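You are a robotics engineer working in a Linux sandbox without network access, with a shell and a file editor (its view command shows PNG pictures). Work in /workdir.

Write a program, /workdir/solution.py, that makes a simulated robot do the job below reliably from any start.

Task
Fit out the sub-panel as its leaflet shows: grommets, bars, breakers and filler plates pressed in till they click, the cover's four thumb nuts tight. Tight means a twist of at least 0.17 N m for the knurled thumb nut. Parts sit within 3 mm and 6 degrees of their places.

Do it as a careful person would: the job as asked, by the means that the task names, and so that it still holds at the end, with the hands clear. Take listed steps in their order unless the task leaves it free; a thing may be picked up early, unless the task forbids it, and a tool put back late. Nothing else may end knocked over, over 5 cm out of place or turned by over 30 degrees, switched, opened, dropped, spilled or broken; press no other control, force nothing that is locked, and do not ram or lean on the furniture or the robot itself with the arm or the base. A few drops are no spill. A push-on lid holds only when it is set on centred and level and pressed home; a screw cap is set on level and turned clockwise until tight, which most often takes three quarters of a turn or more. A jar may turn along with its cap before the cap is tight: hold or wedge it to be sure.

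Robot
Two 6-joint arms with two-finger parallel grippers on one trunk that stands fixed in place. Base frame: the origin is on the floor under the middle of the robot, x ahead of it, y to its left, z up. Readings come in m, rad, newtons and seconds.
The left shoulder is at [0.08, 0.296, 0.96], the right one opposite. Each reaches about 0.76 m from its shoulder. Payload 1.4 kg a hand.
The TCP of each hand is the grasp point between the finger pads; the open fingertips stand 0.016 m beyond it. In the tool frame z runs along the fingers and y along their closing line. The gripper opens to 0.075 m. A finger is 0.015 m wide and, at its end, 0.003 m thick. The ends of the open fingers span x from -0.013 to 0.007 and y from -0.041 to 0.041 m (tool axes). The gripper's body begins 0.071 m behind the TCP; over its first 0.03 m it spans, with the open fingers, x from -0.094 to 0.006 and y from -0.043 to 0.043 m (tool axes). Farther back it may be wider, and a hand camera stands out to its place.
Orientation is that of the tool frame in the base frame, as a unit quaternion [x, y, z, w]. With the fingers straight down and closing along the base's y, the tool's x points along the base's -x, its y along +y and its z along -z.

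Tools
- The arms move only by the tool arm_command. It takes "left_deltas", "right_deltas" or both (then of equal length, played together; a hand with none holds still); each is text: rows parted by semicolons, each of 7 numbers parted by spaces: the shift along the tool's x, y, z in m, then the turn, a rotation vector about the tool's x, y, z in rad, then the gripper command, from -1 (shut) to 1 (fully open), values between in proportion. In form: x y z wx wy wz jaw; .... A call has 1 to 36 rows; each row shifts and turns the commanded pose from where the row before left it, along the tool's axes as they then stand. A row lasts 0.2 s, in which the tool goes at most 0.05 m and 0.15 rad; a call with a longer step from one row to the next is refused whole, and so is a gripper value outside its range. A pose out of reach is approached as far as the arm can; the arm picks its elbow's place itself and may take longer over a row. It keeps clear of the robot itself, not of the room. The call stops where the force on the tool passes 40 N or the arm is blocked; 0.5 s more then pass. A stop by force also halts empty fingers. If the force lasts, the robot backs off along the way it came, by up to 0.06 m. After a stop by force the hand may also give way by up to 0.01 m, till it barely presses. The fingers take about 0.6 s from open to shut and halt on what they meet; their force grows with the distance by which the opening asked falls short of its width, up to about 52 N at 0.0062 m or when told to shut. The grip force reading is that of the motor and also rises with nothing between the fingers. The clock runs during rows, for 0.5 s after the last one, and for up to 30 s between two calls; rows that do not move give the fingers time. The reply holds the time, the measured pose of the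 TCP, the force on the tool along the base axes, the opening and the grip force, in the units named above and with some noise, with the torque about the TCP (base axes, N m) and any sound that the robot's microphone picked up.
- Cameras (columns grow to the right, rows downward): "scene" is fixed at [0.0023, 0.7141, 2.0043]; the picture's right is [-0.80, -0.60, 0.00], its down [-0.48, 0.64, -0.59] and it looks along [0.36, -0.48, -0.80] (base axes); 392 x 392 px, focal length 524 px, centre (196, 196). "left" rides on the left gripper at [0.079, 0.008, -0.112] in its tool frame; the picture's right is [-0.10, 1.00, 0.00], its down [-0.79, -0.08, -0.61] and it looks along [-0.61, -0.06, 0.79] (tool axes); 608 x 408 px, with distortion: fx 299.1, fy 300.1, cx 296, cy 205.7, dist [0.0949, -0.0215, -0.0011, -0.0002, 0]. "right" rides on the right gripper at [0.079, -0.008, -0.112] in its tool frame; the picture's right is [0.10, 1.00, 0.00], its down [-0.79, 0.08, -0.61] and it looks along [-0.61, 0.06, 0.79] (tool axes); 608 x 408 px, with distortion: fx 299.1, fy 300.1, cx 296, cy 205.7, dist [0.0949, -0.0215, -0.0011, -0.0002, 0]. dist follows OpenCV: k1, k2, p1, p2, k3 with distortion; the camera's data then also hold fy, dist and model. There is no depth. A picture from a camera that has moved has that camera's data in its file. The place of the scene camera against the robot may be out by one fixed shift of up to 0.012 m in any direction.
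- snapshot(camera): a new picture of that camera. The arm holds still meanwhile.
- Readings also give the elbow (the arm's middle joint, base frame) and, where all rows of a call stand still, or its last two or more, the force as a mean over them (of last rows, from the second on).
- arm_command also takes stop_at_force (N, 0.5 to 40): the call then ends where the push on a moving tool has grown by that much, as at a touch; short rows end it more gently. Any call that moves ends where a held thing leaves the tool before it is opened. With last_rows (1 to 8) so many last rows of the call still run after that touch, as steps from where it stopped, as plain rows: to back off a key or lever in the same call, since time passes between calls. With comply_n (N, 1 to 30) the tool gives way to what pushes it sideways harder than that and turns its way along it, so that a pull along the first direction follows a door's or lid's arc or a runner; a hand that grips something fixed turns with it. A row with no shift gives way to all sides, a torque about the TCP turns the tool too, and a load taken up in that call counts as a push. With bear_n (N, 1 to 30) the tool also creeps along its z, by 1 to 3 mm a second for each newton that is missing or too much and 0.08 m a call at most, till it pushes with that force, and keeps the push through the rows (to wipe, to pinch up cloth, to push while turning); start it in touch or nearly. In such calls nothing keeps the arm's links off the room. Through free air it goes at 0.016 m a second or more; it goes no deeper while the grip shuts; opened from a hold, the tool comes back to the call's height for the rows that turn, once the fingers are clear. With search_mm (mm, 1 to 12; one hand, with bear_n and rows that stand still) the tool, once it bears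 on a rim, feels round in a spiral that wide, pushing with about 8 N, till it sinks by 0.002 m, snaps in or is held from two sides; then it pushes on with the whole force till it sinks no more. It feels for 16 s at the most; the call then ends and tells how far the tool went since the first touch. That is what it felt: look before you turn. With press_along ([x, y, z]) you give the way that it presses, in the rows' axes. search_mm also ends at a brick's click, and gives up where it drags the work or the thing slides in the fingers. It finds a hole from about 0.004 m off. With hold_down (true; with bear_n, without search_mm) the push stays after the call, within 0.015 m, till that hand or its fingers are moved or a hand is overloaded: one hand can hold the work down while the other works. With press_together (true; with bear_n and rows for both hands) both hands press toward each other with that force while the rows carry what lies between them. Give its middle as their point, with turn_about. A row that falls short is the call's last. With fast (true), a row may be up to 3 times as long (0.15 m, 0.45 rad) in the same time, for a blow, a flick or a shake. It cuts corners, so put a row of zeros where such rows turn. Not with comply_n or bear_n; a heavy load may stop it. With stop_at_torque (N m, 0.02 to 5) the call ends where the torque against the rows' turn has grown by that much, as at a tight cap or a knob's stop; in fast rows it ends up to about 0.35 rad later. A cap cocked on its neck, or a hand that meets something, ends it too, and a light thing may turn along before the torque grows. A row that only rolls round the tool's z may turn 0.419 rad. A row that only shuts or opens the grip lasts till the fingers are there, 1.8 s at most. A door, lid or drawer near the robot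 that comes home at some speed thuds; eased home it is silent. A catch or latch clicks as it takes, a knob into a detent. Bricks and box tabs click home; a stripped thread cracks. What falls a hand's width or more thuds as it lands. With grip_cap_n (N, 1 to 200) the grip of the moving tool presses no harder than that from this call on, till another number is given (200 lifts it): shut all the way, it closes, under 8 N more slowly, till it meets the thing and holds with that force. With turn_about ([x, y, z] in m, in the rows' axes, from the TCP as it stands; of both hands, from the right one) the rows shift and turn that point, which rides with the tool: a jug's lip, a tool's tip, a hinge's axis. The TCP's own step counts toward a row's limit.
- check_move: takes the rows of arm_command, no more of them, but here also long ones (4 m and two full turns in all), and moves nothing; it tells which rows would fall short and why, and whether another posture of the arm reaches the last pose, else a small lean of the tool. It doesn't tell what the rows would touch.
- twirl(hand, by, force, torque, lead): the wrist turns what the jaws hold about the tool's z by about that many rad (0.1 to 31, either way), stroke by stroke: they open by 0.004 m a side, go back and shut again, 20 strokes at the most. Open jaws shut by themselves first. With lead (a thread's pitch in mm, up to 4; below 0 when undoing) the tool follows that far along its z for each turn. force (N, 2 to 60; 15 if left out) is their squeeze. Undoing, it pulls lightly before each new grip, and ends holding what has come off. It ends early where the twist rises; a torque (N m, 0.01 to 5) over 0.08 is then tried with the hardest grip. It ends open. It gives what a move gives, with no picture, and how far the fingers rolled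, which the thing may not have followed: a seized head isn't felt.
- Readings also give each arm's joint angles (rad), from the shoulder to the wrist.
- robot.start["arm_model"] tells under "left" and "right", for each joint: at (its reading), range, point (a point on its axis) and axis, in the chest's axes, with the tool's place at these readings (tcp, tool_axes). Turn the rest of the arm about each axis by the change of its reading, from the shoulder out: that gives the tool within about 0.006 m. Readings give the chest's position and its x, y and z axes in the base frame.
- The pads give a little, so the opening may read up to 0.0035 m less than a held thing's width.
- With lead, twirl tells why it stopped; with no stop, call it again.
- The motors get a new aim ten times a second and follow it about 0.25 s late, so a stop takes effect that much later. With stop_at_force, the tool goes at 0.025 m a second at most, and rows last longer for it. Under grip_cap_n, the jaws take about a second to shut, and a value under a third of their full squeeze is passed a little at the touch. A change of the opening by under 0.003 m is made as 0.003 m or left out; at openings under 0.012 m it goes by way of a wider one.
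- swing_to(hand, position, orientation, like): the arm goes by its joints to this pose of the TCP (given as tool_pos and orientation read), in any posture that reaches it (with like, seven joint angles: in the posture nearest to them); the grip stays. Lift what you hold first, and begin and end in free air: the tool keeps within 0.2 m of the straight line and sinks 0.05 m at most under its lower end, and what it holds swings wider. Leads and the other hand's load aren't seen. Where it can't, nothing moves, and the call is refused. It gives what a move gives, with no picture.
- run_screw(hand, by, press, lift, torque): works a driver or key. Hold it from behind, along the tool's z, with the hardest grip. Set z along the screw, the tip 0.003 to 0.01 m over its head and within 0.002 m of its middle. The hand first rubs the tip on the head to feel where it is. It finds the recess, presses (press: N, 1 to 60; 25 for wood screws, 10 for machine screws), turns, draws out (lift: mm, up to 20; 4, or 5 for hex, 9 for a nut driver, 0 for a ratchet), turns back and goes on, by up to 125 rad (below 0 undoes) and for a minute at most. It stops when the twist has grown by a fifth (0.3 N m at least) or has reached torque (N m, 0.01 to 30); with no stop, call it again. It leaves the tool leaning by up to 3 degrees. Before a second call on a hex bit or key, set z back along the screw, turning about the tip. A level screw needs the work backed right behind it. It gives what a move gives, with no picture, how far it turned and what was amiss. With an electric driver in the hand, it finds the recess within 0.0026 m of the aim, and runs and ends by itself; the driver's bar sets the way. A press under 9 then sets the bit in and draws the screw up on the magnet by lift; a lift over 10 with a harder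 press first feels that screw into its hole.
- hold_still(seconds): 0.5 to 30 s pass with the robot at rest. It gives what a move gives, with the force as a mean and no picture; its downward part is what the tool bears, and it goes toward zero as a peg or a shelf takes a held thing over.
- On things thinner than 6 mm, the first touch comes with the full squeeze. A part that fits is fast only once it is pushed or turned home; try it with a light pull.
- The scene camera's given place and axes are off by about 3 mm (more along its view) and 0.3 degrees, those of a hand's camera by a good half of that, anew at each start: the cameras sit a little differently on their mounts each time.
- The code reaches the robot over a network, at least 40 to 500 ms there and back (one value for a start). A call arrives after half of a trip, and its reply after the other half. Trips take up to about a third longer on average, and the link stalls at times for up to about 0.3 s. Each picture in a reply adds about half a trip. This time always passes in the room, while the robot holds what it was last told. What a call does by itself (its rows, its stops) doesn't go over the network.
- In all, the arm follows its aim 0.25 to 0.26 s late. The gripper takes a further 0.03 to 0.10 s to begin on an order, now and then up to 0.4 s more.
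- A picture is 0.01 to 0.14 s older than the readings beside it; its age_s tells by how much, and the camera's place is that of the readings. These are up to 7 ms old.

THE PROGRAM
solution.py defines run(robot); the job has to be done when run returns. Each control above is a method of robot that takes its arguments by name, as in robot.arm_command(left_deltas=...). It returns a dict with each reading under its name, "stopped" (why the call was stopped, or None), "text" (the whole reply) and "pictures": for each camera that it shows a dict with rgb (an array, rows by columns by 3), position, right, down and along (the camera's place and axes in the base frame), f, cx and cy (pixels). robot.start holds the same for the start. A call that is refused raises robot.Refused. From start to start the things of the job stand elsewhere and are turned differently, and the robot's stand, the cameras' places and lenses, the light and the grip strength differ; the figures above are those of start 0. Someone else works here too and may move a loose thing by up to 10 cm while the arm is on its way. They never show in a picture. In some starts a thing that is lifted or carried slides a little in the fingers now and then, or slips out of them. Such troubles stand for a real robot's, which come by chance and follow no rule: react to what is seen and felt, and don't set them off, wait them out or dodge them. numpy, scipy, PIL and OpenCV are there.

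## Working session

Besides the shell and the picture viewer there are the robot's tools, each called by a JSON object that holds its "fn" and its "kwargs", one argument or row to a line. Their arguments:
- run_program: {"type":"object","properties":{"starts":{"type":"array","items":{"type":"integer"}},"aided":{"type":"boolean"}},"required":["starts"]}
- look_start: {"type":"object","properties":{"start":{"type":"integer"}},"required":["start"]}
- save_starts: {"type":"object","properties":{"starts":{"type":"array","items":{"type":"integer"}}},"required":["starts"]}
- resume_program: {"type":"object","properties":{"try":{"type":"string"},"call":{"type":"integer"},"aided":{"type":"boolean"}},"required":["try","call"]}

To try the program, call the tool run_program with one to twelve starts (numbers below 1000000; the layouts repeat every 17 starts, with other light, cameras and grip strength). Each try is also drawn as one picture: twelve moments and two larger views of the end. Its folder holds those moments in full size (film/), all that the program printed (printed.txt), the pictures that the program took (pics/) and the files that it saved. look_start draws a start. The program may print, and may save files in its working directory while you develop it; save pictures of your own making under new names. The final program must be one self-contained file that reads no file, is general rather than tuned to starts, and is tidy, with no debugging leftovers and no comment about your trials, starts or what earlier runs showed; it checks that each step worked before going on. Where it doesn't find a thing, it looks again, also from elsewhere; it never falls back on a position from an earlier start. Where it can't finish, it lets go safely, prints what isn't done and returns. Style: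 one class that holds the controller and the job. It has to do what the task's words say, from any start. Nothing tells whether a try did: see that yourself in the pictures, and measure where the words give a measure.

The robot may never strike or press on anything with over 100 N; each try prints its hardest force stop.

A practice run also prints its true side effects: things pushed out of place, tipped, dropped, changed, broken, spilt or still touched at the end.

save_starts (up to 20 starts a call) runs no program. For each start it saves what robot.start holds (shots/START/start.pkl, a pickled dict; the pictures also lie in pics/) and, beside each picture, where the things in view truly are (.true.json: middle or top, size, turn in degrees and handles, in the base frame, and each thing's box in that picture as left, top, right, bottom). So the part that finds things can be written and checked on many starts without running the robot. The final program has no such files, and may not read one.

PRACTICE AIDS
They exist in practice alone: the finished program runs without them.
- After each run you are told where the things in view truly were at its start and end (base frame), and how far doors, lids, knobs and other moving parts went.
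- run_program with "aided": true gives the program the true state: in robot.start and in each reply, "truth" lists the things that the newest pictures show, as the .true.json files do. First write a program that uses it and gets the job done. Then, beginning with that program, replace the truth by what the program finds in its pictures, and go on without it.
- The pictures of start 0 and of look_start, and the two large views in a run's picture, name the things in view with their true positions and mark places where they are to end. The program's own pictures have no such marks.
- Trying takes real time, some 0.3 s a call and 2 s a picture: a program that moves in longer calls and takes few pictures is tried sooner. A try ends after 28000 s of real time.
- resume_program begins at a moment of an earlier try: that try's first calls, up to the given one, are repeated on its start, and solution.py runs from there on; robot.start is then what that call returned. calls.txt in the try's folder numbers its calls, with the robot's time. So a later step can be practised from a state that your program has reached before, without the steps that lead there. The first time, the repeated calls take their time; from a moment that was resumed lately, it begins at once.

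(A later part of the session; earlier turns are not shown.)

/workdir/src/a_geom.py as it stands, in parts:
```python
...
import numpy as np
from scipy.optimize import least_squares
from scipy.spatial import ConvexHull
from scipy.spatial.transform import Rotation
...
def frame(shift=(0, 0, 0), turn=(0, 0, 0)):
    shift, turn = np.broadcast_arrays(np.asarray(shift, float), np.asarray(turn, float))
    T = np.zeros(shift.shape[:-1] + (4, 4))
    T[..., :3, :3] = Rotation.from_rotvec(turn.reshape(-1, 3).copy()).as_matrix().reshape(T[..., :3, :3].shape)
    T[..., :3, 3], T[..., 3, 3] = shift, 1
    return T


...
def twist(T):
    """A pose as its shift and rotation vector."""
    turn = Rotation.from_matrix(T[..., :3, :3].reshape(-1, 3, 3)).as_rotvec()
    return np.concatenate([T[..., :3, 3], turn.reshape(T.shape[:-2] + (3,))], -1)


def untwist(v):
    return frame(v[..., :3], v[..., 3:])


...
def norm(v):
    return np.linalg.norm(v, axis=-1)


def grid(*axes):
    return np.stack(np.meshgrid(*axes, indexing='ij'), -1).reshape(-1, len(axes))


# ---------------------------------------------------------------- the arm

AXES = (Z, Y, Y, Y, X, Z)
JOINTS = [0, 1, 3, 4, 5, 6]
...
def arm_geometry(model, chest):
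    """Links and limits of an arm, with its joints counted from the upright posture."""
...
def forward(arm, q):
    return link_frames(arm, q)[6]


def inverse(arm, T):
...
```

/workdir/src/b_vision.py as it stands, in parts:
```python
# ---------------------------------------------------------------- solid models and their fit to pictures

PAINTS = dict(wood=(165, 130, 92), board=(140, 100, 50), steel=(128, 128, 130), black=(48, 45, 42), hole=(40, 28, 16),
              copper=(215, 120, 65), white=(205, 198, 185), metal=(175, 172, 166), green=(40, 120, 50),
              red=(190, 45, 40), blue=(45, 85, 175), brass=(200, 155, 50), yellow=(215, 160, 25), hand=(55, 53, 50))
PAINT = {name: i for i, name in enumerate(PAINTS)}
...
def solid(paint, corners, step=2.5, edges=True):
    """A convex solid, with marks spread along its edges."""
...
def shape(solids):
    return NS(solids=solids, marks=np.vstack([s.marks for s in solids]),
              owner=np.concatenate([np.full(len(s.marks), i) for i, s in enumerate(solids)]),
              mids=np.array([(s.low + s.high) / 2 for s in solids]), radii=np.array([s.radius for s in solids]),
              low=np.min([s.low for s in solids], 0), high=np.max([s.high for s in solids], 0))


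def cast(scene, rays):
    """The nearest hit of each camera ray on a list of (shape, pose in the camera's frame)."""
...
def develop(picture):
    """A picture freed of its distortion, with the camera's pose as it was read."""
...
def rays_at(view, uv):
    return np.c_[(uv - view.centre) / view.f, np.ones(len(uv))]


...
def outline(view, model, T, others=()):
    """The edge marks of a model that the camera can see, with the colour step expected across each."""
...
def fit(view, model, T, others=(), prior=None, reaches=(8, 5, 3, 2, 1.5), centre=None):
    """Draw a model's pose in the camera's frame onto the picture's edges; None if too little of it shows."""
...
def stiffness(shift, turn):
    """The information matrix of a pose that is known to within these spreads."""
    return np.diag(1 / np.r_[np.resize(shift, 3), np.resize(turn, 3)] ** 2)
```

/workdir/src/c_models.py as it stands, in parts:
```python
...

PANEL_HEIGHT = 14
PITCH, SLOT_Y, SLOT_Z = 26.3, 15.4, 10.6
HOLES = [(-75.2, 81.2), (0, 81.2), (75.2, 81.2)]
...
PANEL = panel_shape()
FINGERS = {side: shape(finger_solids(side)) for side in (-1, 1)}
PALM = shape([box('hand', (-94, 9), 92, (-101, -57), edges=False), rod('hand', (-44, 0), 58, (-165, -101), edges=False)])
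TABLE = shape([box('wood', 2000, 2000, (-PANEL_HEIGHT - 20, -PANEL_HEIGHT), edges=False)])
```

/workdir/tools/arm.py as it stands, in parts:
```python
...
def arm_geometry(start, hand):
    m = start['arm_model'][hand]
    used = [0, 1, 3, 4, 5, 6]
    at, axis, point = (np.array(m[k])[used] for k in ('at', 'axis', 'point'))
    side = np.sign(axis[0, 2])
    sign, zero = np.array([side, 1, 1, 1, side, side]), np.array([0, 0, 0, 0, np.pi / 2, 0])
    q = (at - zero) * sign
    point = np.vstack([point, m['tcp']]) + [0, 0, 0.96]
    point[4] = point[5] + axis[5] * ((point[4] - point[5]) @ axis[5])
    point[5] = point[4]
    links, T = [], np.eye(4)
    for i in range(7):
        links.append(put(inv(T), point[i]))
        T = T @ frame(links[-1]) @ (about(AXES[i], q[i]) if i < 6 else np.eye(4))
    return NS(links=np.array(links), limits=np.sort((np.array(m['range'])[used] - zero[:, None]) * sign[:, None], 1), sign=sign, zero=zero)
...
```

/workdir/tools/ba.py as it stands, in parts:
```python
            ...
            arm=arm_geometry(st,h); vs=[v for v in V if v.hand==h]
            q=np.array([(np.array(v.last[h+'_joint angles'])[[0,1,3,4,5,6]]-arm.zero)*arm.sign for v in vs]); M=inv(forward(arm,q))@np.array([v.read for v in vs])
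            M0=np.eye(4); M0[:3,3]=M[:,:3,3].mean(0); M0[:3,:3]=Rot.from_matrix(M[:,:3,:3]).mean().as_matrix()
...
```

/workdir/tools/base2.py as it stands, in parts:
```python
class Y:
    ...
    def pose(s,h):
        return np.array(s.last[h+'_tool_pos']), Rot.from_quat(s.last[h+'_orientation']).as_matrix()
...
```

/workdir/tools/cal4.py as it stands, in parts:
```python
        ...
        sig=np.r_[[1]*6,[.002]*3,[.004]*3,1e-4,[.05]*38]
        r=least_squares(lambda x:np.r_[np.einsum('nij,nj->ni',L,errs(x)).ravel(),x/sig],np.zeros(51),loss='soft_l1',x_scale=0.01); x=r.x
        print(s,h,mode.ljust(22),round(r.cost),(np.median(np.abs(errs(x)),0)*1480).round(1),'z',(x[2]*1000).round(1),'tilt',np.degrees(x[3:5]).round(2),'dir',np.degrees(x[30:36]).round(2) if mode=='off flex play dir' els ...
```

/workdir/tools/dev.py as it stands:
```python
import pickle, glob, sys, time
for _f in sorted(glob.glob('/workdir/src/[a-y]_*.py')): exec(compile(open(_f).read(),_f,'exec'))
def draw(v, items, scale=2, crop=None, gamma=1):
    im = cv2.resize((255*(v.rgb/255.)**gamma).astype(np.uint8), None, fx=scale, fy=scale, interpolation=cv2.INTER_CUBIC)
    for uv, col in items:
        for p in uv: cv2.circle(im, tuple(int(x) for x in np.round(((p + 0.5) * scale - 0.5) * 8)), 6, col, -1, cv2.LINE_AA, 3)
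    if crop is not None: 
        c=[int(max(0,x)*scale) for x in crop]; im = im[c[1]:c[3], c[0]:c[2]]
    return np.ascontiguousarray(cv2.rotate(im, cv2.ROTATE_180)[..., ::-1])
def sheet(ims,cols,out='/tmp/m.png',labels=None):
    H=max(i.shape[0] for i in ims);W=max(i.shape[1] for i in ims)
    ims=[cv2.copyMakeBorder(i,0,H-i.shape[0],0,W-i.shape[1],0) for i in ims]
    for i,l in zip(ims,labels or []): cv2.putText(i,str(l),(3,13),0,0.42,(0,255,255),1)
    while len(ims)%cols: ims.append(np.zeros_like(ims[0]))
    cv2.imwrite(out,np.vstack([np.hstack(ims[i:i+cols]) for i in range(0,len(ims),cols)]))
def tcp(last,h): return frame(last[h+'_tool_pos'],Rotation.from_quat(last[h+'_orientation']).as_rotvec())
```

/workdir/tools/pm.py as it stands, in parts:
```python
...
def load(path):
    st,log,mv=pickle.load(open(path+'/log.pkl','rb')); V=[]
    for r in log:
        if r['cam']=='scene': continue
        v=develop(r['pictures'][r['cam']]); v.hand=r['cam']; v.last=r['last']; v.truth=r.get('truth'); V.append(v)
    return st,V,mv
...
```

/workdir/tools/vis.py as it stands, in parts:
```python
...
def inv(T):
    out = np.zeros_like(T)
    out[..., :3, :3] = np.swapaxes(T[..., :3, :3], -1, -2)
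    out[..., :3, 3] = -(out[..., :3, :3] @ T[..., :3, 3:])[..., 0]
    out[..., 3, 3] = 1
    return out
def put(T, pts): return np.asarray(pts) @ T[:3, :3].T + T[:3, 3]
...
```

```bash
cd /workdir/src && cat >> b_vision.py <<'EOF'
# Lightness, warmth and greenness of each paint against the table's wood, and their spreads.
LOOKS = dict(wood=((-0.05, 0, 0), (0.25, 0.07, 0.025)), board=((-0.3, 0.25, 0.05), (0.3, 0.12, 0.04)),
             steel=((0, -0.5, -0.02), (0.3, 0.1, 0.03)), black=((-0.75, -0.4, -0.02), (0.3, 0.1, 0.04)),
             hole=((-1, -0.1, 0), (0.3, 0.15, 0.05)), copper=((-0.2, 0.4, -0.1), (0.35, 0.2, 0.06)),
             white=((0.25, -0.3, 0), (0.25, 0.1, 0.03)), metal=((0.15, -0.4, -0.01), (0.35, 0.12, 0.03)),
             green=((-0.4, -0.4, 0.6), (0.35, 0.15, 0.2)), red=((-0.4, 0.45, -0.4), (0.35, 0.25, 0.15)),
             blue=((-0.3, -1.2, -0.05), (0.35, 0.3, 0.08)), brass=((-0.1, 0.5, 0.15), (0.35, 0.25, 0.1)),
             yellow=((-0.1, 0.8, 0.3), (0.3, 0.25, 0.12)), hand=((-0.75, -0.35, -0.02), (0.3, 0.1, 0.04)))
COARSE = 2


def coarse_pixels(view):
    return grid(np.arange(0, view.size[1], COARSE), np.arange(0, view.size[0], COARSE))[:, ::-1].astype(float)


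def rate_paints(view):
    """How well each paint suits each pixel of a coarse grid; the table in the picture sets the white balance."""
    features = view.log[::COARSE, ::COARSE] @ np.array([[1 / 3, 1, -0.5], [1 / 3, 0, 1], [1 / 3, -1, -0.5]])
    rays = rays_at(view, coarse_pixels(view)) @ view.pose[:3, :3].T
    spot = view.pose[:3, 3] + rays * ((TABLE_Z - view.pose[Z, 3]) / np.minimum(rays[:, 2:], -1e-3))
    near = (np.abs(spot[:, :2] - (0.45, 0)) < (0.3, 0.55)).all(1).reshape(features.shape[:2])
    seen = features[near & view.valid[::COARSE, ::COARSE]]
    wood = np.array([5, 0.45, 0.01])
    for spread in ((1, 0.2, 0.1), (1, 0.12, 0.05), (0.5, 0.08, 0.04), (0.5, 0.06, 0.03), (0.4, 0.05, 0.03)):
        w = np.exp(-0.5 * (((seen - wood) / spread) ** 2).sum(1))
        wood = (w @ seen + wood) / (w.sum() + 1)
    view.features, view.wood = features - wood, wood  #dbg
    mean, spread = np.array([LOOKS[name] for name in PAINTS], np.float32).transpose(1, 0, 2)
    off = (((features - wood).astype(np.float32)[..., None, :] - mean) / spread) ** 2
    return -2.5 * np.log1p(off.sum(-1) / 4) - 0.5 * np.log(spread.prod(1))


def speckles(model, count):
    """Points spread over a model's open surface: place, normal, paint and the area that each stands for."""
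    random, rows = np.random.default_rng(0), []
    areas = [norm(np.cross(s.faces[:, 1] - s.faces[:, 0], s.faces[:, 2] - s.faces[:, 0])) / 2 for s in model.solids]
    worth = [4 if s.paint in (PAINT['red'], PAINT['blue'], PAINT['green'], PAINT['copper']) else 1 for s in model.solids]
    for s, area, k in zip(model.solids, areas, worth):
        n = int(np.ceil(count * k * area.sum() / sum(a.sum() for a in areas)))
        which = np.searchsorted(np.cumsum(area) / area.sum(), (np.arange(n) + 0.5) / n)
        pts = np.einsum('nk,nki->ni', random.dirichlet((1, 1, 1), n), s.faces[which])
        above = pts + s.normals[which] * 4e-4
        free = np.all([(above @ o.planes[:, :3].T + o.planes[:, 3]).max(1) > 0 for o in model.solids], 0)
        rows.append(np.c_[pts, s.normals[which], np.full(n, s.paint), np.full(n, area.sum() / n)][free])
    return np.vstack(rows)


def explain(view, scene):
    """Note on a view's coarse grid the paint and depth that the known things (shape, pose) account for."""
    back = inv(view.pose)
    hit = cast([(model, back @ T) for model, T in scene], rays_at(view, coarse_pixels(view)))
    view.depth = np.where(view.valid[::COARSE, ::COARSE], hit.depth.reshape(view.suits.shape[:2]), 0)
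    view.paint = np.maximum(hit.paint, 0).reshape(view.depth.shape)
    view.gain = (view.suits - np.take_along_axis(view.suits, view.paint[..., None], 2)).clip(-4, 4)
    view.depth[[0, -1]] = view.depth[:, [0, -1]] = 0


def gains(view, dots, poses):
    """For each pose: how much better the picture is explained with the thing there, and the area seen (cm2)."""
    T = (inv(view.pose) @ poses).astype(np.float32)
    dots = dots.astype(np.float32)
    P = T[:, :3, :3] @ dots[:, :3].T + T[:, :3, 3:]
    facing = -(np.einsum('nji,nj->ni', T[:, :3, :3], T[:, :3, 3]) @ dots[:, 3:6].T + (dots[:, :3] * dots[:, 3:6]).sum(1))
    depth = np.maximum(P[:, Z], 0.01)
    u, v = (((P[:, i] / depth * view.f + view.centre[i]) / COARSE + 0.5).clip(0, view.depth.shape[1 - i] - 1).astype(int)
            for i in (X, Y))
    area = np.maximum(facing, 0) / np.sqrt((P * P).sum(1)) * dots[:, 7] * 1e4 * (depth < view.depth[v, u] + 0.003)
    return (area * view.gain[v, u, dots[:, 6].astype(int)]).sum(1), area.sum(1)


EOF
python - <<'EOF'
s=open('/workdir/src/c_models.py').read()
s=s.replace("PANEL_HEIGHT = 14\n","TABLE_Z = 0.74\nPANEL_HEIGHT = 14\n").replace("(-PANEL_HEIGHT - 20, -PANEL_HEIGHT), edges","(-20, 0), edges")
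open('/workdir/src/c_models.py','w').write(s)
EOF
cat > e_job.py <<'EOF'
# ---------------------------------------------------------------- the controller and the job

# An arm's reading errors: its base (shift, turn), its joints' zeros, its camera's mount (shift, turn).
ERROR_MEAN = np.r_[0, 0, 0, 0, 0.019, 0, np.zeros(12)]
ERROR_SPREAD = np.r_[[0.002] * 3, 0.006, 0.008, 0.003, 0.015, 0.012, 0.015, 0.05, 0.04, 0.04, [0.002] * 3, [0.004] * 3]
BACKLASH = 0.0022


class Job:
    def __init__(self, robot):
        self.robot, self.reading = robot, robot.start
        self.hands = [self.new_hand(name, side) for name, side in (('left', 1), ('right', -1))]
        self.panel, self.sightings, self.parts = None, [], []

    # ------------------------------------------------------------ readings and calibration

    def new_hand(self, name, side):
        arm = arm_geometry(self.reading['arm_model'][name], np.array([0, 0, 0.96]))
        hand = NS(name=name, side=side, arm=arm, errors=ERROR_MEAN.copy(), play=0.0, q=None, jaw=1.0, held=None,
                  mount_fits=[])
        self.read(hand)
        hand.aim = hand.q.copy()
        hand.mount = inv(forward(arm, hand.q)) @ develop(self.reading['pictures'][name]).read
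        return hand

    def read(self, hand):
        """The joints' readings are coarse: sharpen them with the reading of the tool's pose."""
        r, arm = {key[len(hand.name) + 1:]: v for key, v in self.reading.items() if key.startswith(hand.name)}, hand.arm
        q = (np.array(r['joint angles'])[JOINTS] - arm.zero) * arm.sign
        back = inv(forward(arm, q))
        weight = 1 / np.repeat([1.2e-4, 1e-3], 3)
        J = twist(back @ forward(arm, q + 1e-4 * np.eye(6))).T * 1e4 * weight[:, None]
        miss = twist(back @ frame(r['tool_pos'], Rotation.from_quat(r['orientation']).as_rotvec())) * weight
        q += np.linalg.solve(J.T @ J + np.eye(6) / 4e-4 ** 2, J.T @ miss)
        if hand.q is not None:
            hand.play = np.clip(hand.play + hand.q[0] - q[0], -BACKLASH, BACKLASH)
        hand.q, hand.width, hand.force, hand.moment = q, r['width'], np.array(r['force']), np.array(r['moment'])

    @staticmethod
    def base_of(hand, errors):
        return hand.arm.shifts[0] @ untwist(errors[:6]) @ inv(hand.arm.shifts[0])

    def tool(self, hand, q=None, play=None, errors=None):
        """Where the tool truly is at these readings."""
        q, errors = hand.q if q is None else q, hand.errors if errors is None else errors
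        play = np.multiply.outer(hand.play if play is None else play, np.eye(6)[0])
        return self.base_of(hand, errors) @ forward(hand.arm, q + errors[6:12] + sag(hand.arm, q) + play)

    def joints(self, hand, T):
        """The readings at which the tool truly is at T."""
        q = inverse(hand.arm, inv(self.base_of(hand, hand.errors)) @ T)
        return q - hand.errors[6:12] - sag(hand.arm, q)

    def camera_mount(self, hand, errors=None):
        return hand.mount @ untwist((hand.errors if errors is None else errors)[12:])

    def fingers(self, width):
        gap = (width if width > 0.001 else -0.0015) / 2
        return [(FINGERS[side], frame((0, side * gap, 0))) for side in (-1, 1)] + [(PALM, np.eye(4))]

    def view_of(self, hand, picture):
        view = develop(picture)
        view.hand, view.play, view.width = hand, hand.play, hand.width
        view.q = inverse(hand.arm, view.read @ inv(hand.mount))
        back = inv(self.camera_mount(hand))
        hit = cast([(model, back @ T) for model, T in self.fingers(hand.width)], rays_at(view, coarse_pixels(view)))
        blocked = (hit.thing >= 0).reshape(-1, len(range(0, view.size[0], COARSE))).astype(np.uint8)
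        view.whole = view.valid
        view.valid = view.whole & (cv2.dilate(cv2.resize(blocked, view.size), np.ones((9, 9))) == 0)
        return self.locate(view)

    def locate(self, view):
        view.pose = self.tool(view.hand, view.q, view.play) @ self.camera_mount(view.hand)
        return view

    def sight_panel(self, view, found):
        """Keep a fit of the panel for the calibration; a little is allowed for what the arm's model lacks."""
        loose = np.linalg.inv(found.info + stiffness(1, 1)) + np.linalg.inv(stiffness(4e-4, 0.0015))
        self.sightings.append(NS(hand=view.hand, q=view.q, play=view.play, back=inv(found.T),
                                 root=np.linalg.cholesky(np.linalg.inv(loose)).T))

    def calibrate(self):
        """Fit the panel's place and both arms' reading errors to all sightings of the panel."""
        stacks = [[np.array([getattr(s, key) for s in self.sightings if s.hand is hand])
                   for key in ('q', 'play', 'back', 'root')] for hand in self.hands]

        def place(x):
            return frame((x[0], x[1], TABLE_Z + PANEL_HEIGHT / 1000), (0, 0, x[2]))

        def misses(x):
            errors = x[3:].reshape(2, -1)
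            out = [((errors - ERROR_MEAN) / ERROR_SPREAD).ravel()]
            for hand, e, (q, play, back, root) in zip(self.hands, errors, stacks):
                out += [m.root @ twist(m.back @ inv(self.camera_mount(hand, e))) for m in hand.mount_fits]
                if len(q):
                    seen = inv(self.tool(hand, q, play, e) @ self.camera_mount(hand, e)) @ place(x)
                    out.append(np.einsum('nij,nj->ni', root, twist(back @ seen)).ravel())
            return np.concatenate(out)

        start = np.r_[twist(self.panel)[[0, 1, 5]], self.hands[0].errors, self.hands[1].errors]
        x = least_squares(misses, start, loss='soft_l1', f_scale=2, x_scale=0.01, max_nfev=12).x
        self.panel = place(x)
        self.hands[0].errors, self.hands[1].errors = x[3:].reshape(2, -1)
        self.misses = misses(x)  #dbg

    def fit_mount(self, view):
        """The open fingers in a picture tell how the camera sits on the hand."""
        hand = view.hand
        pair = shape([solid('hand', put(T, s.pts) * 1000, step=2)
                      for model, T in self.fingers(view.width)[:2] for s in model.solids[:2]])
        lower = NS(**{**vars(view), 'valid': view.whole & (np.arange(view.size[1]) < view.centre[1] + 90)[:, None]})
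        found = fit(lower, pair, inv(hand.mount), prior=stiffness(0.02, 0.004), reaches=(5, 3, 2))
        if found and found.score > 0.4:
            loose = np.linalg.inv(found.info + stiffness(0.02, 0.004)) + np.linalg.inv(stiffness(4e-4, 0.002))
            hand.mount_fits.append(NS(back=inv(found.T), root=np.linalg.cholesky(np.linalg.inv(loose)).T))

    # ------------------------------------------------------------ finding the panel

    def spot_panel(self, view, around=None):
        """Search one view for the panel by its colours, then fit its edges."""
        view.suits = rate_paints(view)
        explain(view, [(TABLE, frame((0, 0, TABLE_Z)))])
        if around is None:
            trials = grid(np.arange(0.25, 0.76, 0.02), np.arange(-0.4, 0.41, 0.02), np.radians(np.arange(-150, -29, 10)))
        else:
            trials = twist(around)[[0, 1, 5]] + grid(*[np.linspace(-1, 1, 9)] * 3) * (0.04, 0.04, 0.12)
        for step in ((0.01, 0.01, 0.08), (0.005, 0.005, 0.03), (0.002, 0.002, 0.015), (0, 0, 0)):
            poses = frame(np.c_[trials[:, :2], np.full(len(trials), TABLE_Z + PANEL_HEIGHT / 1000)], trials[:, 2:] * UP)
            gain, area = gains(view, PANEL_DOTS, poses)
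            best = gain.argmax()
            trials = trials[best] + grid(*[np.arange(-2, 3)] * 3) * step
        if area[best] < 120:
            return None
        found = fit(view, PANEL, inv(view.pose) @ poses[best], reaches=(12, 8, 6, 4, 3, 2, 1.5))
        return found if found and found.score > 0.42 and found.count > 150 else None
EOF
cat >> c_models.py <<'EOF'
PANEL_DOTS = speckles(PANEL, 1600)
PANEL_DOTS = PANEL_DOTS[(PANEL_DOTS[:, 5] > 0.5) | (PANEL_DOTS[:, 4] < -0.5)]


EOF
cd ../tools; cat > t1.py <<'EOF'
from dev import *
def survey(s):
    st,log,mv=pickle.load(open(f'/workdir/data/s{s}/log.pkl','rb')); J=Job(NS(start=st)); V=[]
    for h in J.hands:
        v=J.view_of(h,st['pictures'][h.name]); J.fit_mount(v)
    for r in log:
        if r['cam']=='scene': continue
        J.reading=r['last']; h=J.hands[r['cam']=='right']; J.read(h); v=J.view_of(h,r['pictures'][h.name]); v.truth=r['truth']; V.append(v)
    return J,V
if __name__=='__main__':
  print(len(PANEL_DOTS))
  for s in range(int(sys.argv[1]),17,2):
    t=time.time(); J,V=survey(s); out=''
    for v in V:
        f=J.spot_panel(v,J.panel)
        out+=' %.2f/%d'%(f.score,f.count) if f else ' -'
        if f:
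            if J.panel is None: J.panel=v.pose@f.T
            J.sight_panel(v,f); v.f_=f
    if J.panel is None: print(s,'none'); continue
    J.calibrate()
    print(s,out,'| %.1fs'%(time.time()-t),twist(J.panel)[[0,1,5]].round(3),'rms',J.misses.std().round(2),[len(h.mount_fits) for h in J.hands])
    for h in J.hands: print('     ',(h.errors[:3]*1000).round(1),np.degrees(h.errors[3:12]).round(1),(h.errors[12:15]*1000).round(1))
EOF
export OMP_NUM_THREADS=1 OPENBLAS_NUM_THREADS=1; python t1.py 0 > /tmp/a.txt 2>&1 & python t1.py 1 > /tmp/b.txt 2>&1; wait; cat /tmp/a.txt /tmp/b.txt
```

```text
457
0  - - - - - 0.52/1287 0.57/1300 0.55/1459 - - 0.58/1282 - | 4.0s [ 0.575 -0.084 -1.598] rms 3.27 [1, 1]
      [ 6.7  1.3 -1.2] [ 0.3  1.   0.1  0.2 -0.  -0.2 -0.2 -0.4  0.1] [-0.1 -0.1 -3.1]
      [ 2.7 -0.9  0.9] [-0.3  1.1 -0.1 -0.1  0.5  0.7  0.8  0.5 -0.3] [ 1.  -0.1 -0.5]
2 none
4  - - - 0.54/1381 0.52/383 0.64/677 0.52/1461 0.57/1447 - - 0.59/1416 - | 3.2s [ 0.513 -0.026 -1.547] rms 3.05 [1, 1]
      [-3.3  2.3 -1.3] [-0.2  1.   0.4  0.5 -0.3 -0.3 -0.4 -0.2 -0.5] [ 0.1 -0.   1.1]
      [-2.3 -5.  -1.3] [-0.3  0.3  0.1  0.2 -0.3 -0.3 -0.3 -1.   0.8] [-0.8  0.8 -3.3]
6  - - 0.69/687 0.66/1180 - - 0.68/1033 - - 0.55/1072 - - | 2.8s [ 0.426 -0.031 -1.581] rms 1.6 [1, 1]
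      [ 0.1 -1.1 -5.8] [ 0.4  0.8 -0.1 -0.2 -0.6 -0.9 -1.3 -1.2  0.3] [-0.8 -0.5 -0.4]
      [-5.8 -0.3 -7.1] [ 0.   0.5  0.2  0.6 -1.  -1.1 -1.2  0.4 -1.3] [ 1.8 -0.6 -2.4]
8  - - - 0.56/1391 0.68/319 0.62/453 0.65/1467 0.60/1350 0.57/578 0.51/694 - - | 3.2s [ 0.467 -0.027 -1.556] rms 1.93 [1, 1]
      [-5.9  0.6 -2.6] [-0.1  0.7  0.4  0.6 -0.1  0.3  0.3  0.4 -1.4] [-2.5 -0.3  0.2]
      [-0.9 -4.  -3.4] [ 0.1  0.4  0.1  0.2 -0.4 -0.2 -0.3 -1.1  1. ] [ 0.7 -0.7  4.3]
10  - - - 0.64/1417 0.67/314 0.75/532 0.62/1493 0.71/1409 - - 0.70/1320 - | 3.5s [ 0.47  -0.033 -1.581] rms 2.55 [1, 1]
      [-0.7  2.8 -1. ] [ 0.3  1.  -0.2 -0.2 -0.  -0.  -0.1 -0.5  0.6] [1.9 0.2 1.6]
      [1.6 0.9 0.7] [-0.3  0.6 -0.1 -0.1 -0.1  0.2  0.2  0.8 -0.5] [-0.2 -0.4 -1.4]
12  - - - - - 0.78/625 0.59/1385 - - - - - | 3.8s [ 0.465 -0.135 -1.546] rms 2.41 [1, 1]
      [-8.3  5.2  2.5] [ 0.3  0.8 -0.5 -0.8 -0.1  0.2  0.3 -0.1  1. ] [ 1.2 -0.4  0.1]
      [ 1.2 -3.2  1.7] [ 0.2  0.8 -0.1 -0.1 -0.3 -0.4 -0.3 -0.1  0.1] [-0.4  0.3  0.1]
14  - - - 0.68/1149 - - 0.65/783 - - 0.66/1261 - - | 2.8s [ 0.373 -0.136 -1.605] rms 0.96 [1, 0]
      [ 0.2 -1.3 -0.7] [ 0.2  1.2 -0.  -0.1  0.1 -0.5 -0.8 -0.3  0.3] [-0.8 -0.   1.3]
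      [-2.1  1.6 -1.2] [ 0.1  1.   0.   0.2  0.3  0.7  0.7  0.3 -1.2] [-6.7  0.1 -0.4]
16  - - 0.69/932 0.66/823 - - 0.69/1090 - - 0.53/943 0.63/1327 - | 2.7s [ 0.42   0.014 -1.59 ] rms 1.39 [1, 1]
      [ 5.2 -3.2  0.3] [ 1.   0.8  0.1  0.7  0.4  0.6  0.8  0.4 -1.6] [-0.6  0.1  1.6]
      [-7.4  2.1 -7.8] [-0.3 -0.5  0.2 -0.6 -0.5  0.3 -0.8  1.8  0.2] [ 1.3 -0.6  2.2]
457
1  - - - - - 0.57/1118 - - - - - - | 3.8s [ 0.57  -0.075 -1.531] rms 0.16 [1, 1]
      [-0. -0.  0.] [ 0.   1.1  0.  -0.   0.   0.   0.   0.  -0. ] [1.2 0.8 1.2]
      [-0.   0.  -0.1] [-0.   1.1 -0.  -0.  -0.  -0.  -1.5  0.4 -0.2] [ 0.5 -0.4  0.2]
3 none
5  0.54/645 - 0.58/656 0.60/1395 - 0.64/1031 0.55/1345 - - 0.62/692 - - | 2.6s [ 0.506 -0.134 -1.616] rms 3.99 [1, 1]
      [0.4 1.4 1.9] [-0.3  0.9 -0.  -0.  -0.2 -0.2 -0.2  0.5 -0.2] [ 0.3 -0.1  1.5]
      [-11.7  -0.7  -3.6] [ 0.   1.1 -0.2 -0.3  0.1  0.3  0.2  0.2  0.1] [ 0.1 -1.  -2.8]
7  - - - - - - - 0.51/1503 - 0.43/394 - - | 3.9s [ 0.527 -0.079 -1.582] rms 0.87 [1, 1]
      [-0.  0.  0.] [ 0.   1.1 -0.   0.   0.  -0.  -0.   0.  -0. ] [1.7 0.2 1.1]
      [ 2.1  0.3 -1.4] [-0.1  1.6 -0.  -0.1  0.5  0.4  0.4 -0.1  0. ] [-0.1  1.4  3.7]
9  - - 0.55/1009 0.53/1365 0.61/456 0.65/702 0.57/1472 0.57/1460 - 0.53/372 0.61/1395 - | 3.0s [ 0.518 -0.041 -1.587] rms 1.84 [1, 1]
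      [ 0.3 -2.1 -4.5] [ 0.5  0.5 -0.  -0.1 -0.2 -0.2 -0.5  1.  -1.8] [-1.8 -0.5 -1. ]
      [-11.2   2.2  -3.4] [-0.7 -0.2 -0.4 -1.  -0.3  0.1 -0.1  0.3  1.7] [ 2.7 -1.7  0.3]
11  - - - 0.64/1122 0.70/464 0.72/419 0.68/1424 0.65/1548 0.48/632 0.58/503 0.67/1368 - | 3.4s [ 0.46   0.012 -1.59 ] rms 1.54 [1, 1]
      [-1.7 -0.8 -3.3] [-0.1  0.2 -0.1 -1.7 -0.6  1.1 -0.4 -1.9  0.2] [ 0.9 -0.2 -0.5]
      [-5.3  0.8 -1.9] [-0.1 -0.6 -0.  -0.8  0.6  1.1  1.8  1.2  0.5] [1.  0.9 2.5]
13  0.54/932 - - 0.60/1554 - 0.73/681 - - 0.55/648 0.54/828 - - | 2.7s [ 0.479 -0.067 -1.508] rms 4.51 [1, 1]
      [-3.  -1.8  1.9] [-0.2  0.8 -0.1 -0.1 -0.2 -0.2 -0.1  0.2  0.1] [ 0.8 -2.5 -0.8]
      [7.3 6.4 1.5] [-0.3  0.8  0.6  0.7 -0.3 -0.5 -0.4  0.1 -0.6] [-0.4 -0.6  0.1]
15  - - - 0.71/837 - - - - - - - - | 2.9s [ 0.437  0.015 -1.577] rms 0.27 [1, 1]
      [-0. -0. -0.] [ 0.   1.1 -0.  -0.   0.  -0.  -0.   0.  -0. ] [-0.3 -0.7  1.9]
      [ 0. -0.  0.] [-0.   1.  -0.  -0.  -0.1 -0.2 -2.5  1.3 -0.2] [-1.5  0.4  1.6]
```

```bash
cd /workdir/src && python - <<'EOF'
s=open('e_job.py').read()
s=s.replace("""        x = least_squares(misses, start, loss='soft_l1', f_scale=2, x_scale=0.01, max_nfev=12).x
""","""        x = settle_fit(misses, start, len(start) - 3)
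""")
open('e_job.py','w').write(s)
s=open('a_geom.py').read()
s=s.replace("from scipy.optimize import least_squares\n","")
s=s.replace("""

# ---------------------------------------------------------------- the arm""",'''

def settle_fit(misses, x, trusted):
    """Robust least squares for a nearly linear problem; the first `trusted` misses are never outliers."""
    for _ in range(2):
        r = misses(x)
        J = np.array([misses(x + d) - r for d in 1e-5 * np.eye(len(x))]).T * 1e5
        w = np.ones(len(r))
        for _ in range(8):
            d = -np.linalg.solve(J.T @ (J * w[:, None]), J.T @ (w * r))
            w[trusted:] = 1 / (1 + ((r + J @ d)[trusted:] / 2.5) ** 2)
        x = x + d
    return x


# ---------------------------------------------------------------- the arm''')
open('a_geom.py','w').write(s)
s=open('e_job.py').read()
s=s.replace("        if area[best] < 120:","        view.coarse, view.best = inv(view.pose) @ poses[best], (gain[best], area[best])  #dbg\n        if area[best] < 120:")
open('e_job.py','w').write(s)
EOF
cd ../tools; cat > t2.py <<'EOF'
from t1 import *
ims=[];lab=[]
for s,k in((2,3),(3,6),(1,3),(15,6),(7,6),(12,3)):
    J,V=survey(s); v=V[k]; f=J.spot_panel(v); g=fit(v, PANEL, v.coarse, reaches=(12, 8, 6, 4, 3, 2, 1.5))
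    a=draw(v,[(outline(v,PANEL,v.coarse).uv,(255,0,0))],1,(0,0,608,300)); cls=np.array(list(PAINTS.values()),np.uint8)[v.suits.argmax(2)]; cls[v.depth==0]=(255,0,255)
    ims+=[a,cv2.rotate(cv2.resize(cls[:150,:,::-1],None,fx=2,fy=2,interpolation=0),cv2.ROTATE_180)]; lab+=[f'{s} {np.round(v.best)} {g and round(g.score,2)}',v.wood.round(2)]
sheet(ims,4,labels=lab)
EOF
python t2.py; python -c "
import cv2; im=cv2.imread('/tmp/m.png'); cv2.imwrite('/tmp/m.png',cv2.resize(im,None,fx=.75,fy=.75,interpolation=cv2.INTER_AREA))"
```

```text
(no output)
```

View /tmp/m.png

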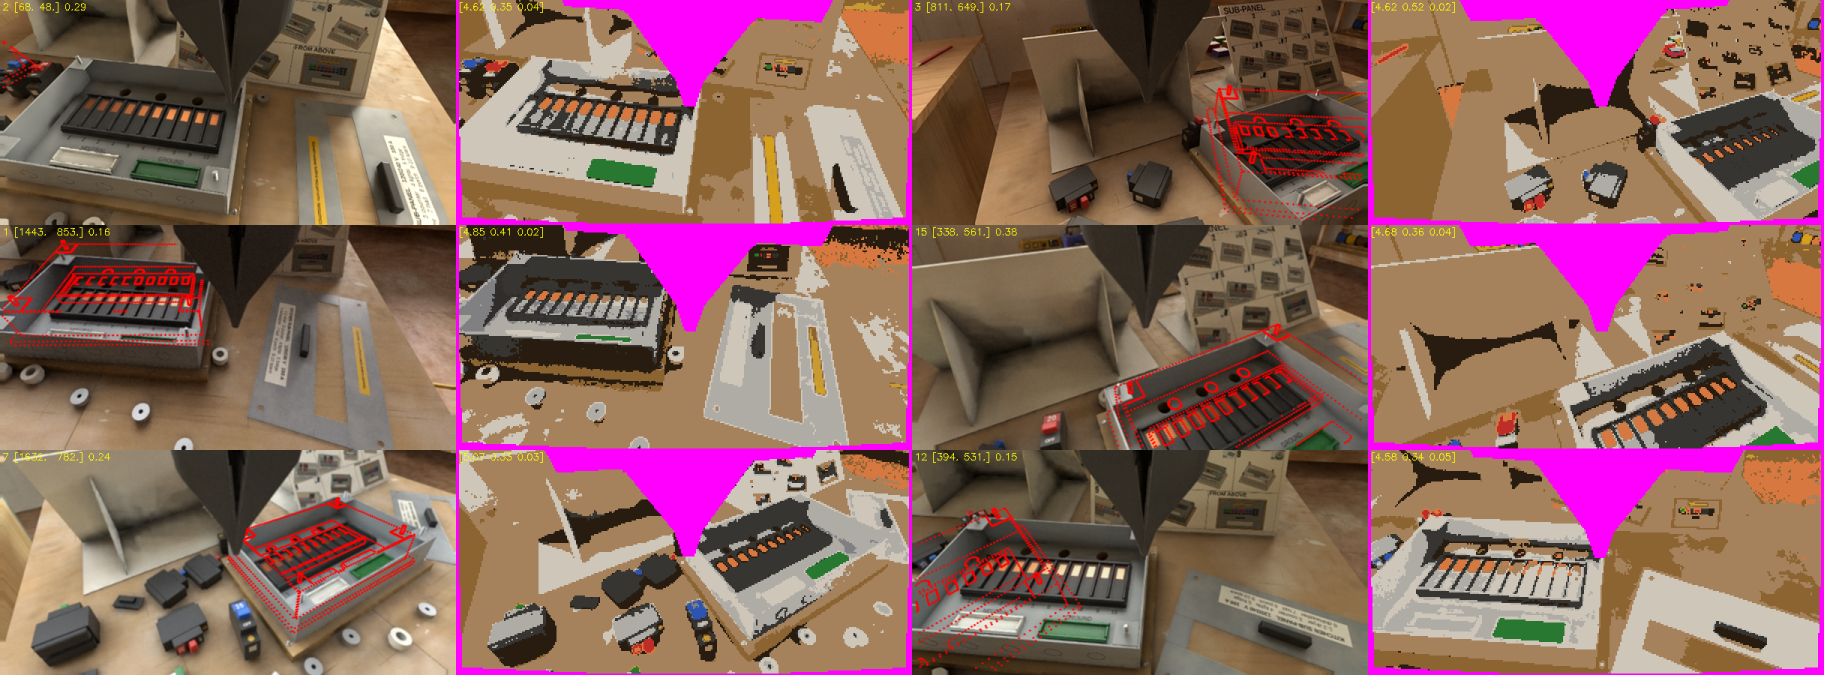

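```bash
cd /workdir/tools; cat > t3.py <<'EOF'
from t1 import *
out=[]
for s in range(int(sys.argv[1]),17,2):
    J,V=survey(s)
    for k,v in enumerate(V):
        f=J.spot_panel(v,J.panel)
        if f and f.score>0.5 and f.count>600:
            J.panel=v.pose@f.T
            hit=cast([(PANEL,f.T)],rays_at(v,coarse_pixels(v))); P=hit.paint.reshape(v.depth.shape); ok=v.depth>0
            for n,p in PAINT.items():
                m=cv2.erode(((P==p)&ok).astype(np.uint8),np.ones((2,2)))>0
                if m.sum()>15: F=v.features[m]; out.append((s,k,n,F[np.random.choice(len(F),100)],v.wood))
            m=np.zeros_like(ok); m[120:160,140:160]=1; F=v.features[m]; out.append((s,k,'hand',F[np.random.choice(len(F),100)],v.wood))
pickle.dump(out,open(f'/tmp/col{sys.argv[1]}.pkl','wb'))
EOF
export OMP_NUM_THREADS=1 OPENBLAS_NUM_THREADS=1; python t3.py 0 & python t3.py 1; wait; python - <<'EOF'
import pickle,numpy as np
o=pickle.load(open('/tmp/col0.pkl','rb'))+pickle.load(open('/tmp/col1.pkl','rb'))
print('wood',np.mean([x[4] for x in o],0).round(2),np.std([x[4] for x in o],0).round(3))
for n in sorted({x[2] for x in o}):
    F=np.array([x[3] for x in o if x[2]==n]); A=np.array([x[3]+x[4] for x in o if x[2]==n]); m=np.median(F,1)
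    print(n.ljust(7),len(F),'mean',m.mean(0).round(2),'between',m.std(0).round(3),'within',(1.48*np.median(np.abs(F-m[:,None]),1)).mean(0).round(3),'| abs',np.median(A,1).mean(0).round(2),np.median(A,1).std(0).round(3),'corr',np.corrcoef(F.reshape(-1,3).T)[0,1].round(2))
EOF
```

```text
wood [4.93 0.33 0.03] [0.156 0.069 0.011]
black   54 mean [-0.67 -0.31 -0.03] between [0.167 0.061 0.011] within [0.283 0.029 0.01 ] | abs [4.27 0.02 0.  ] [0.194 0.074 0.009] corr -0.02
board   54 mean [-0.34  0.12  0.02] between [0.148 0.048 0.009] within [0.138 0.05  0.013] | abs [4.6  0.45 0.05] [0.186 0.07  0.012] corr -0.24
copper  52 mean [-0.12  0.39 -0.06] between [0.328 0.134 0.027] within [0.18  0.106 0.017] | abs [ 4.82  0.72 -0.03] [0.348 0.139 0.031] corr -0.18
green   44 mean [-0.43 -0.41  0.32] between [0.239 0.053 0.112] within [0.191 0.019 0.059] | abs [ 4.51 -0.08  0.35] [0.255 0.064 0.111] corr 0.21
hand    54 mean [-0.79 -0.2  -0.02] between [0.178 0.082 0.008] within [0.173 0.031 0.011] | abs [4.14 0.13 0.01] [0.186 0.089 0.01 ] corr -0.01
hole    49 mean [-1.36  0.11 -0.01] between [0.149 0.093 0.024] within [0.159 0.118 0.024] | abs [3.57 0.44 0.02] [0.171 0.1   0.027] corr -0.5
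metal   29 mean [ 0.1  -0.29 -0.02] between [0.166 0.053 0.005] within [0.229 0.036 0.005] | abs [5.   0.04 0.01] [0.176 0.058 0.01 ] corr -0.27
steel   54 mean [-0.25 -0.3  -0.02] between [0.14  0.058 0.006] within [0.318 0.059 0.006] | abs [4.68 0.03 0.01] [0.169 0.078 0.009] corr -0.33
white   42 mean [ 0.33 -0.28 -0.01] between [0.167 0.056 0.008] within [0.116 0.015 0.005] | abs [5.28 0.06 0.02] [0.158 0.072 0.008] corr -0.02
```

```bash
cd /workdir/src && python - <<'EOF'
import re
s=open('b_vision.py').read()
a=s.index("LOOKS = dict("); b=s.index("COARSE = 2")
s=s[:a]+'''LOOKS = dict(wood=((-0.05, 0, 0), (0.22, 0.06, 0.015)), board=((-0.34, 0.12, 0.02), (0.2, 0.07, 0.017)),
             steel=((-0.2, -0.3, -0.02), (0.32, 0.08, 0.013)), black=((-0.7, -0.29, -0.027), (0.3, 0.07, 0.015)),
             hole=((-1.3, 0.1, -0.01), (0.25, 0.15, 0.035)), copper=((-0.1, 0.35, -0.06), (0.35, 0.18, 0.035)),
             white=((0.3, -0.24, -0.012), (0.2, 0.07, 0.013)), metal=((0.1, -0.29, -0.02), (0.3, 0.07, 0.013)),
             green=((-0.4, -0.4, 0.35), (0.3, 0.08, 0.13)), red=((-0.4, 0.4, -0.35), (0.3, 0.2, 0.12)),
             blue=((-0.3, -0.95, -0.05), (0.3, 0.22, 0.04)), brass=((-0.1, 0.45, 0.12), (0.3, 0.2, 0.06)),
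             yellow=((-0.1, 0.6, 0.2), (0.3, 0.25, 0.09)), hand=((-0.8, -0.2, -0.02), (0.25, 0.09, 0.015)))
'''+s[b:]
s=s.replace("wood = np.array([5, 0.45, 0.01])","wood = np.array([4.9, 0.38, 0.03])").replace("((1, 0.2, 0.1), (1, 0.12, 0.05), (0.5, 0.08, 0.04), (0.5, 0.06, 0.03), (0.4, 0.05, 0.03))","((1, 0.12, 0.05), (1, 0.1, 0.04), (0.5, 0.08, 0.03), (0.5, 0.06, 0.02), (0.4, 0.05, 0.02))")
s=s.replace("- 0.5 * np.log(spread.prod(1))","- 0.3 * np.log(spread.prod(1))")
open('b_vision.py','w').write(s)
EOF
cd ../tools; python t2.py; python -c "
import cv2; im=cv2.imread('/tmp/m.png'); cv2.imwrite('/tmp/m.png',cv2.resize(im,None,fx=.75,fy=.75,interpolation=cv2.INTER_AREA))"
```

```text
(no output)
```

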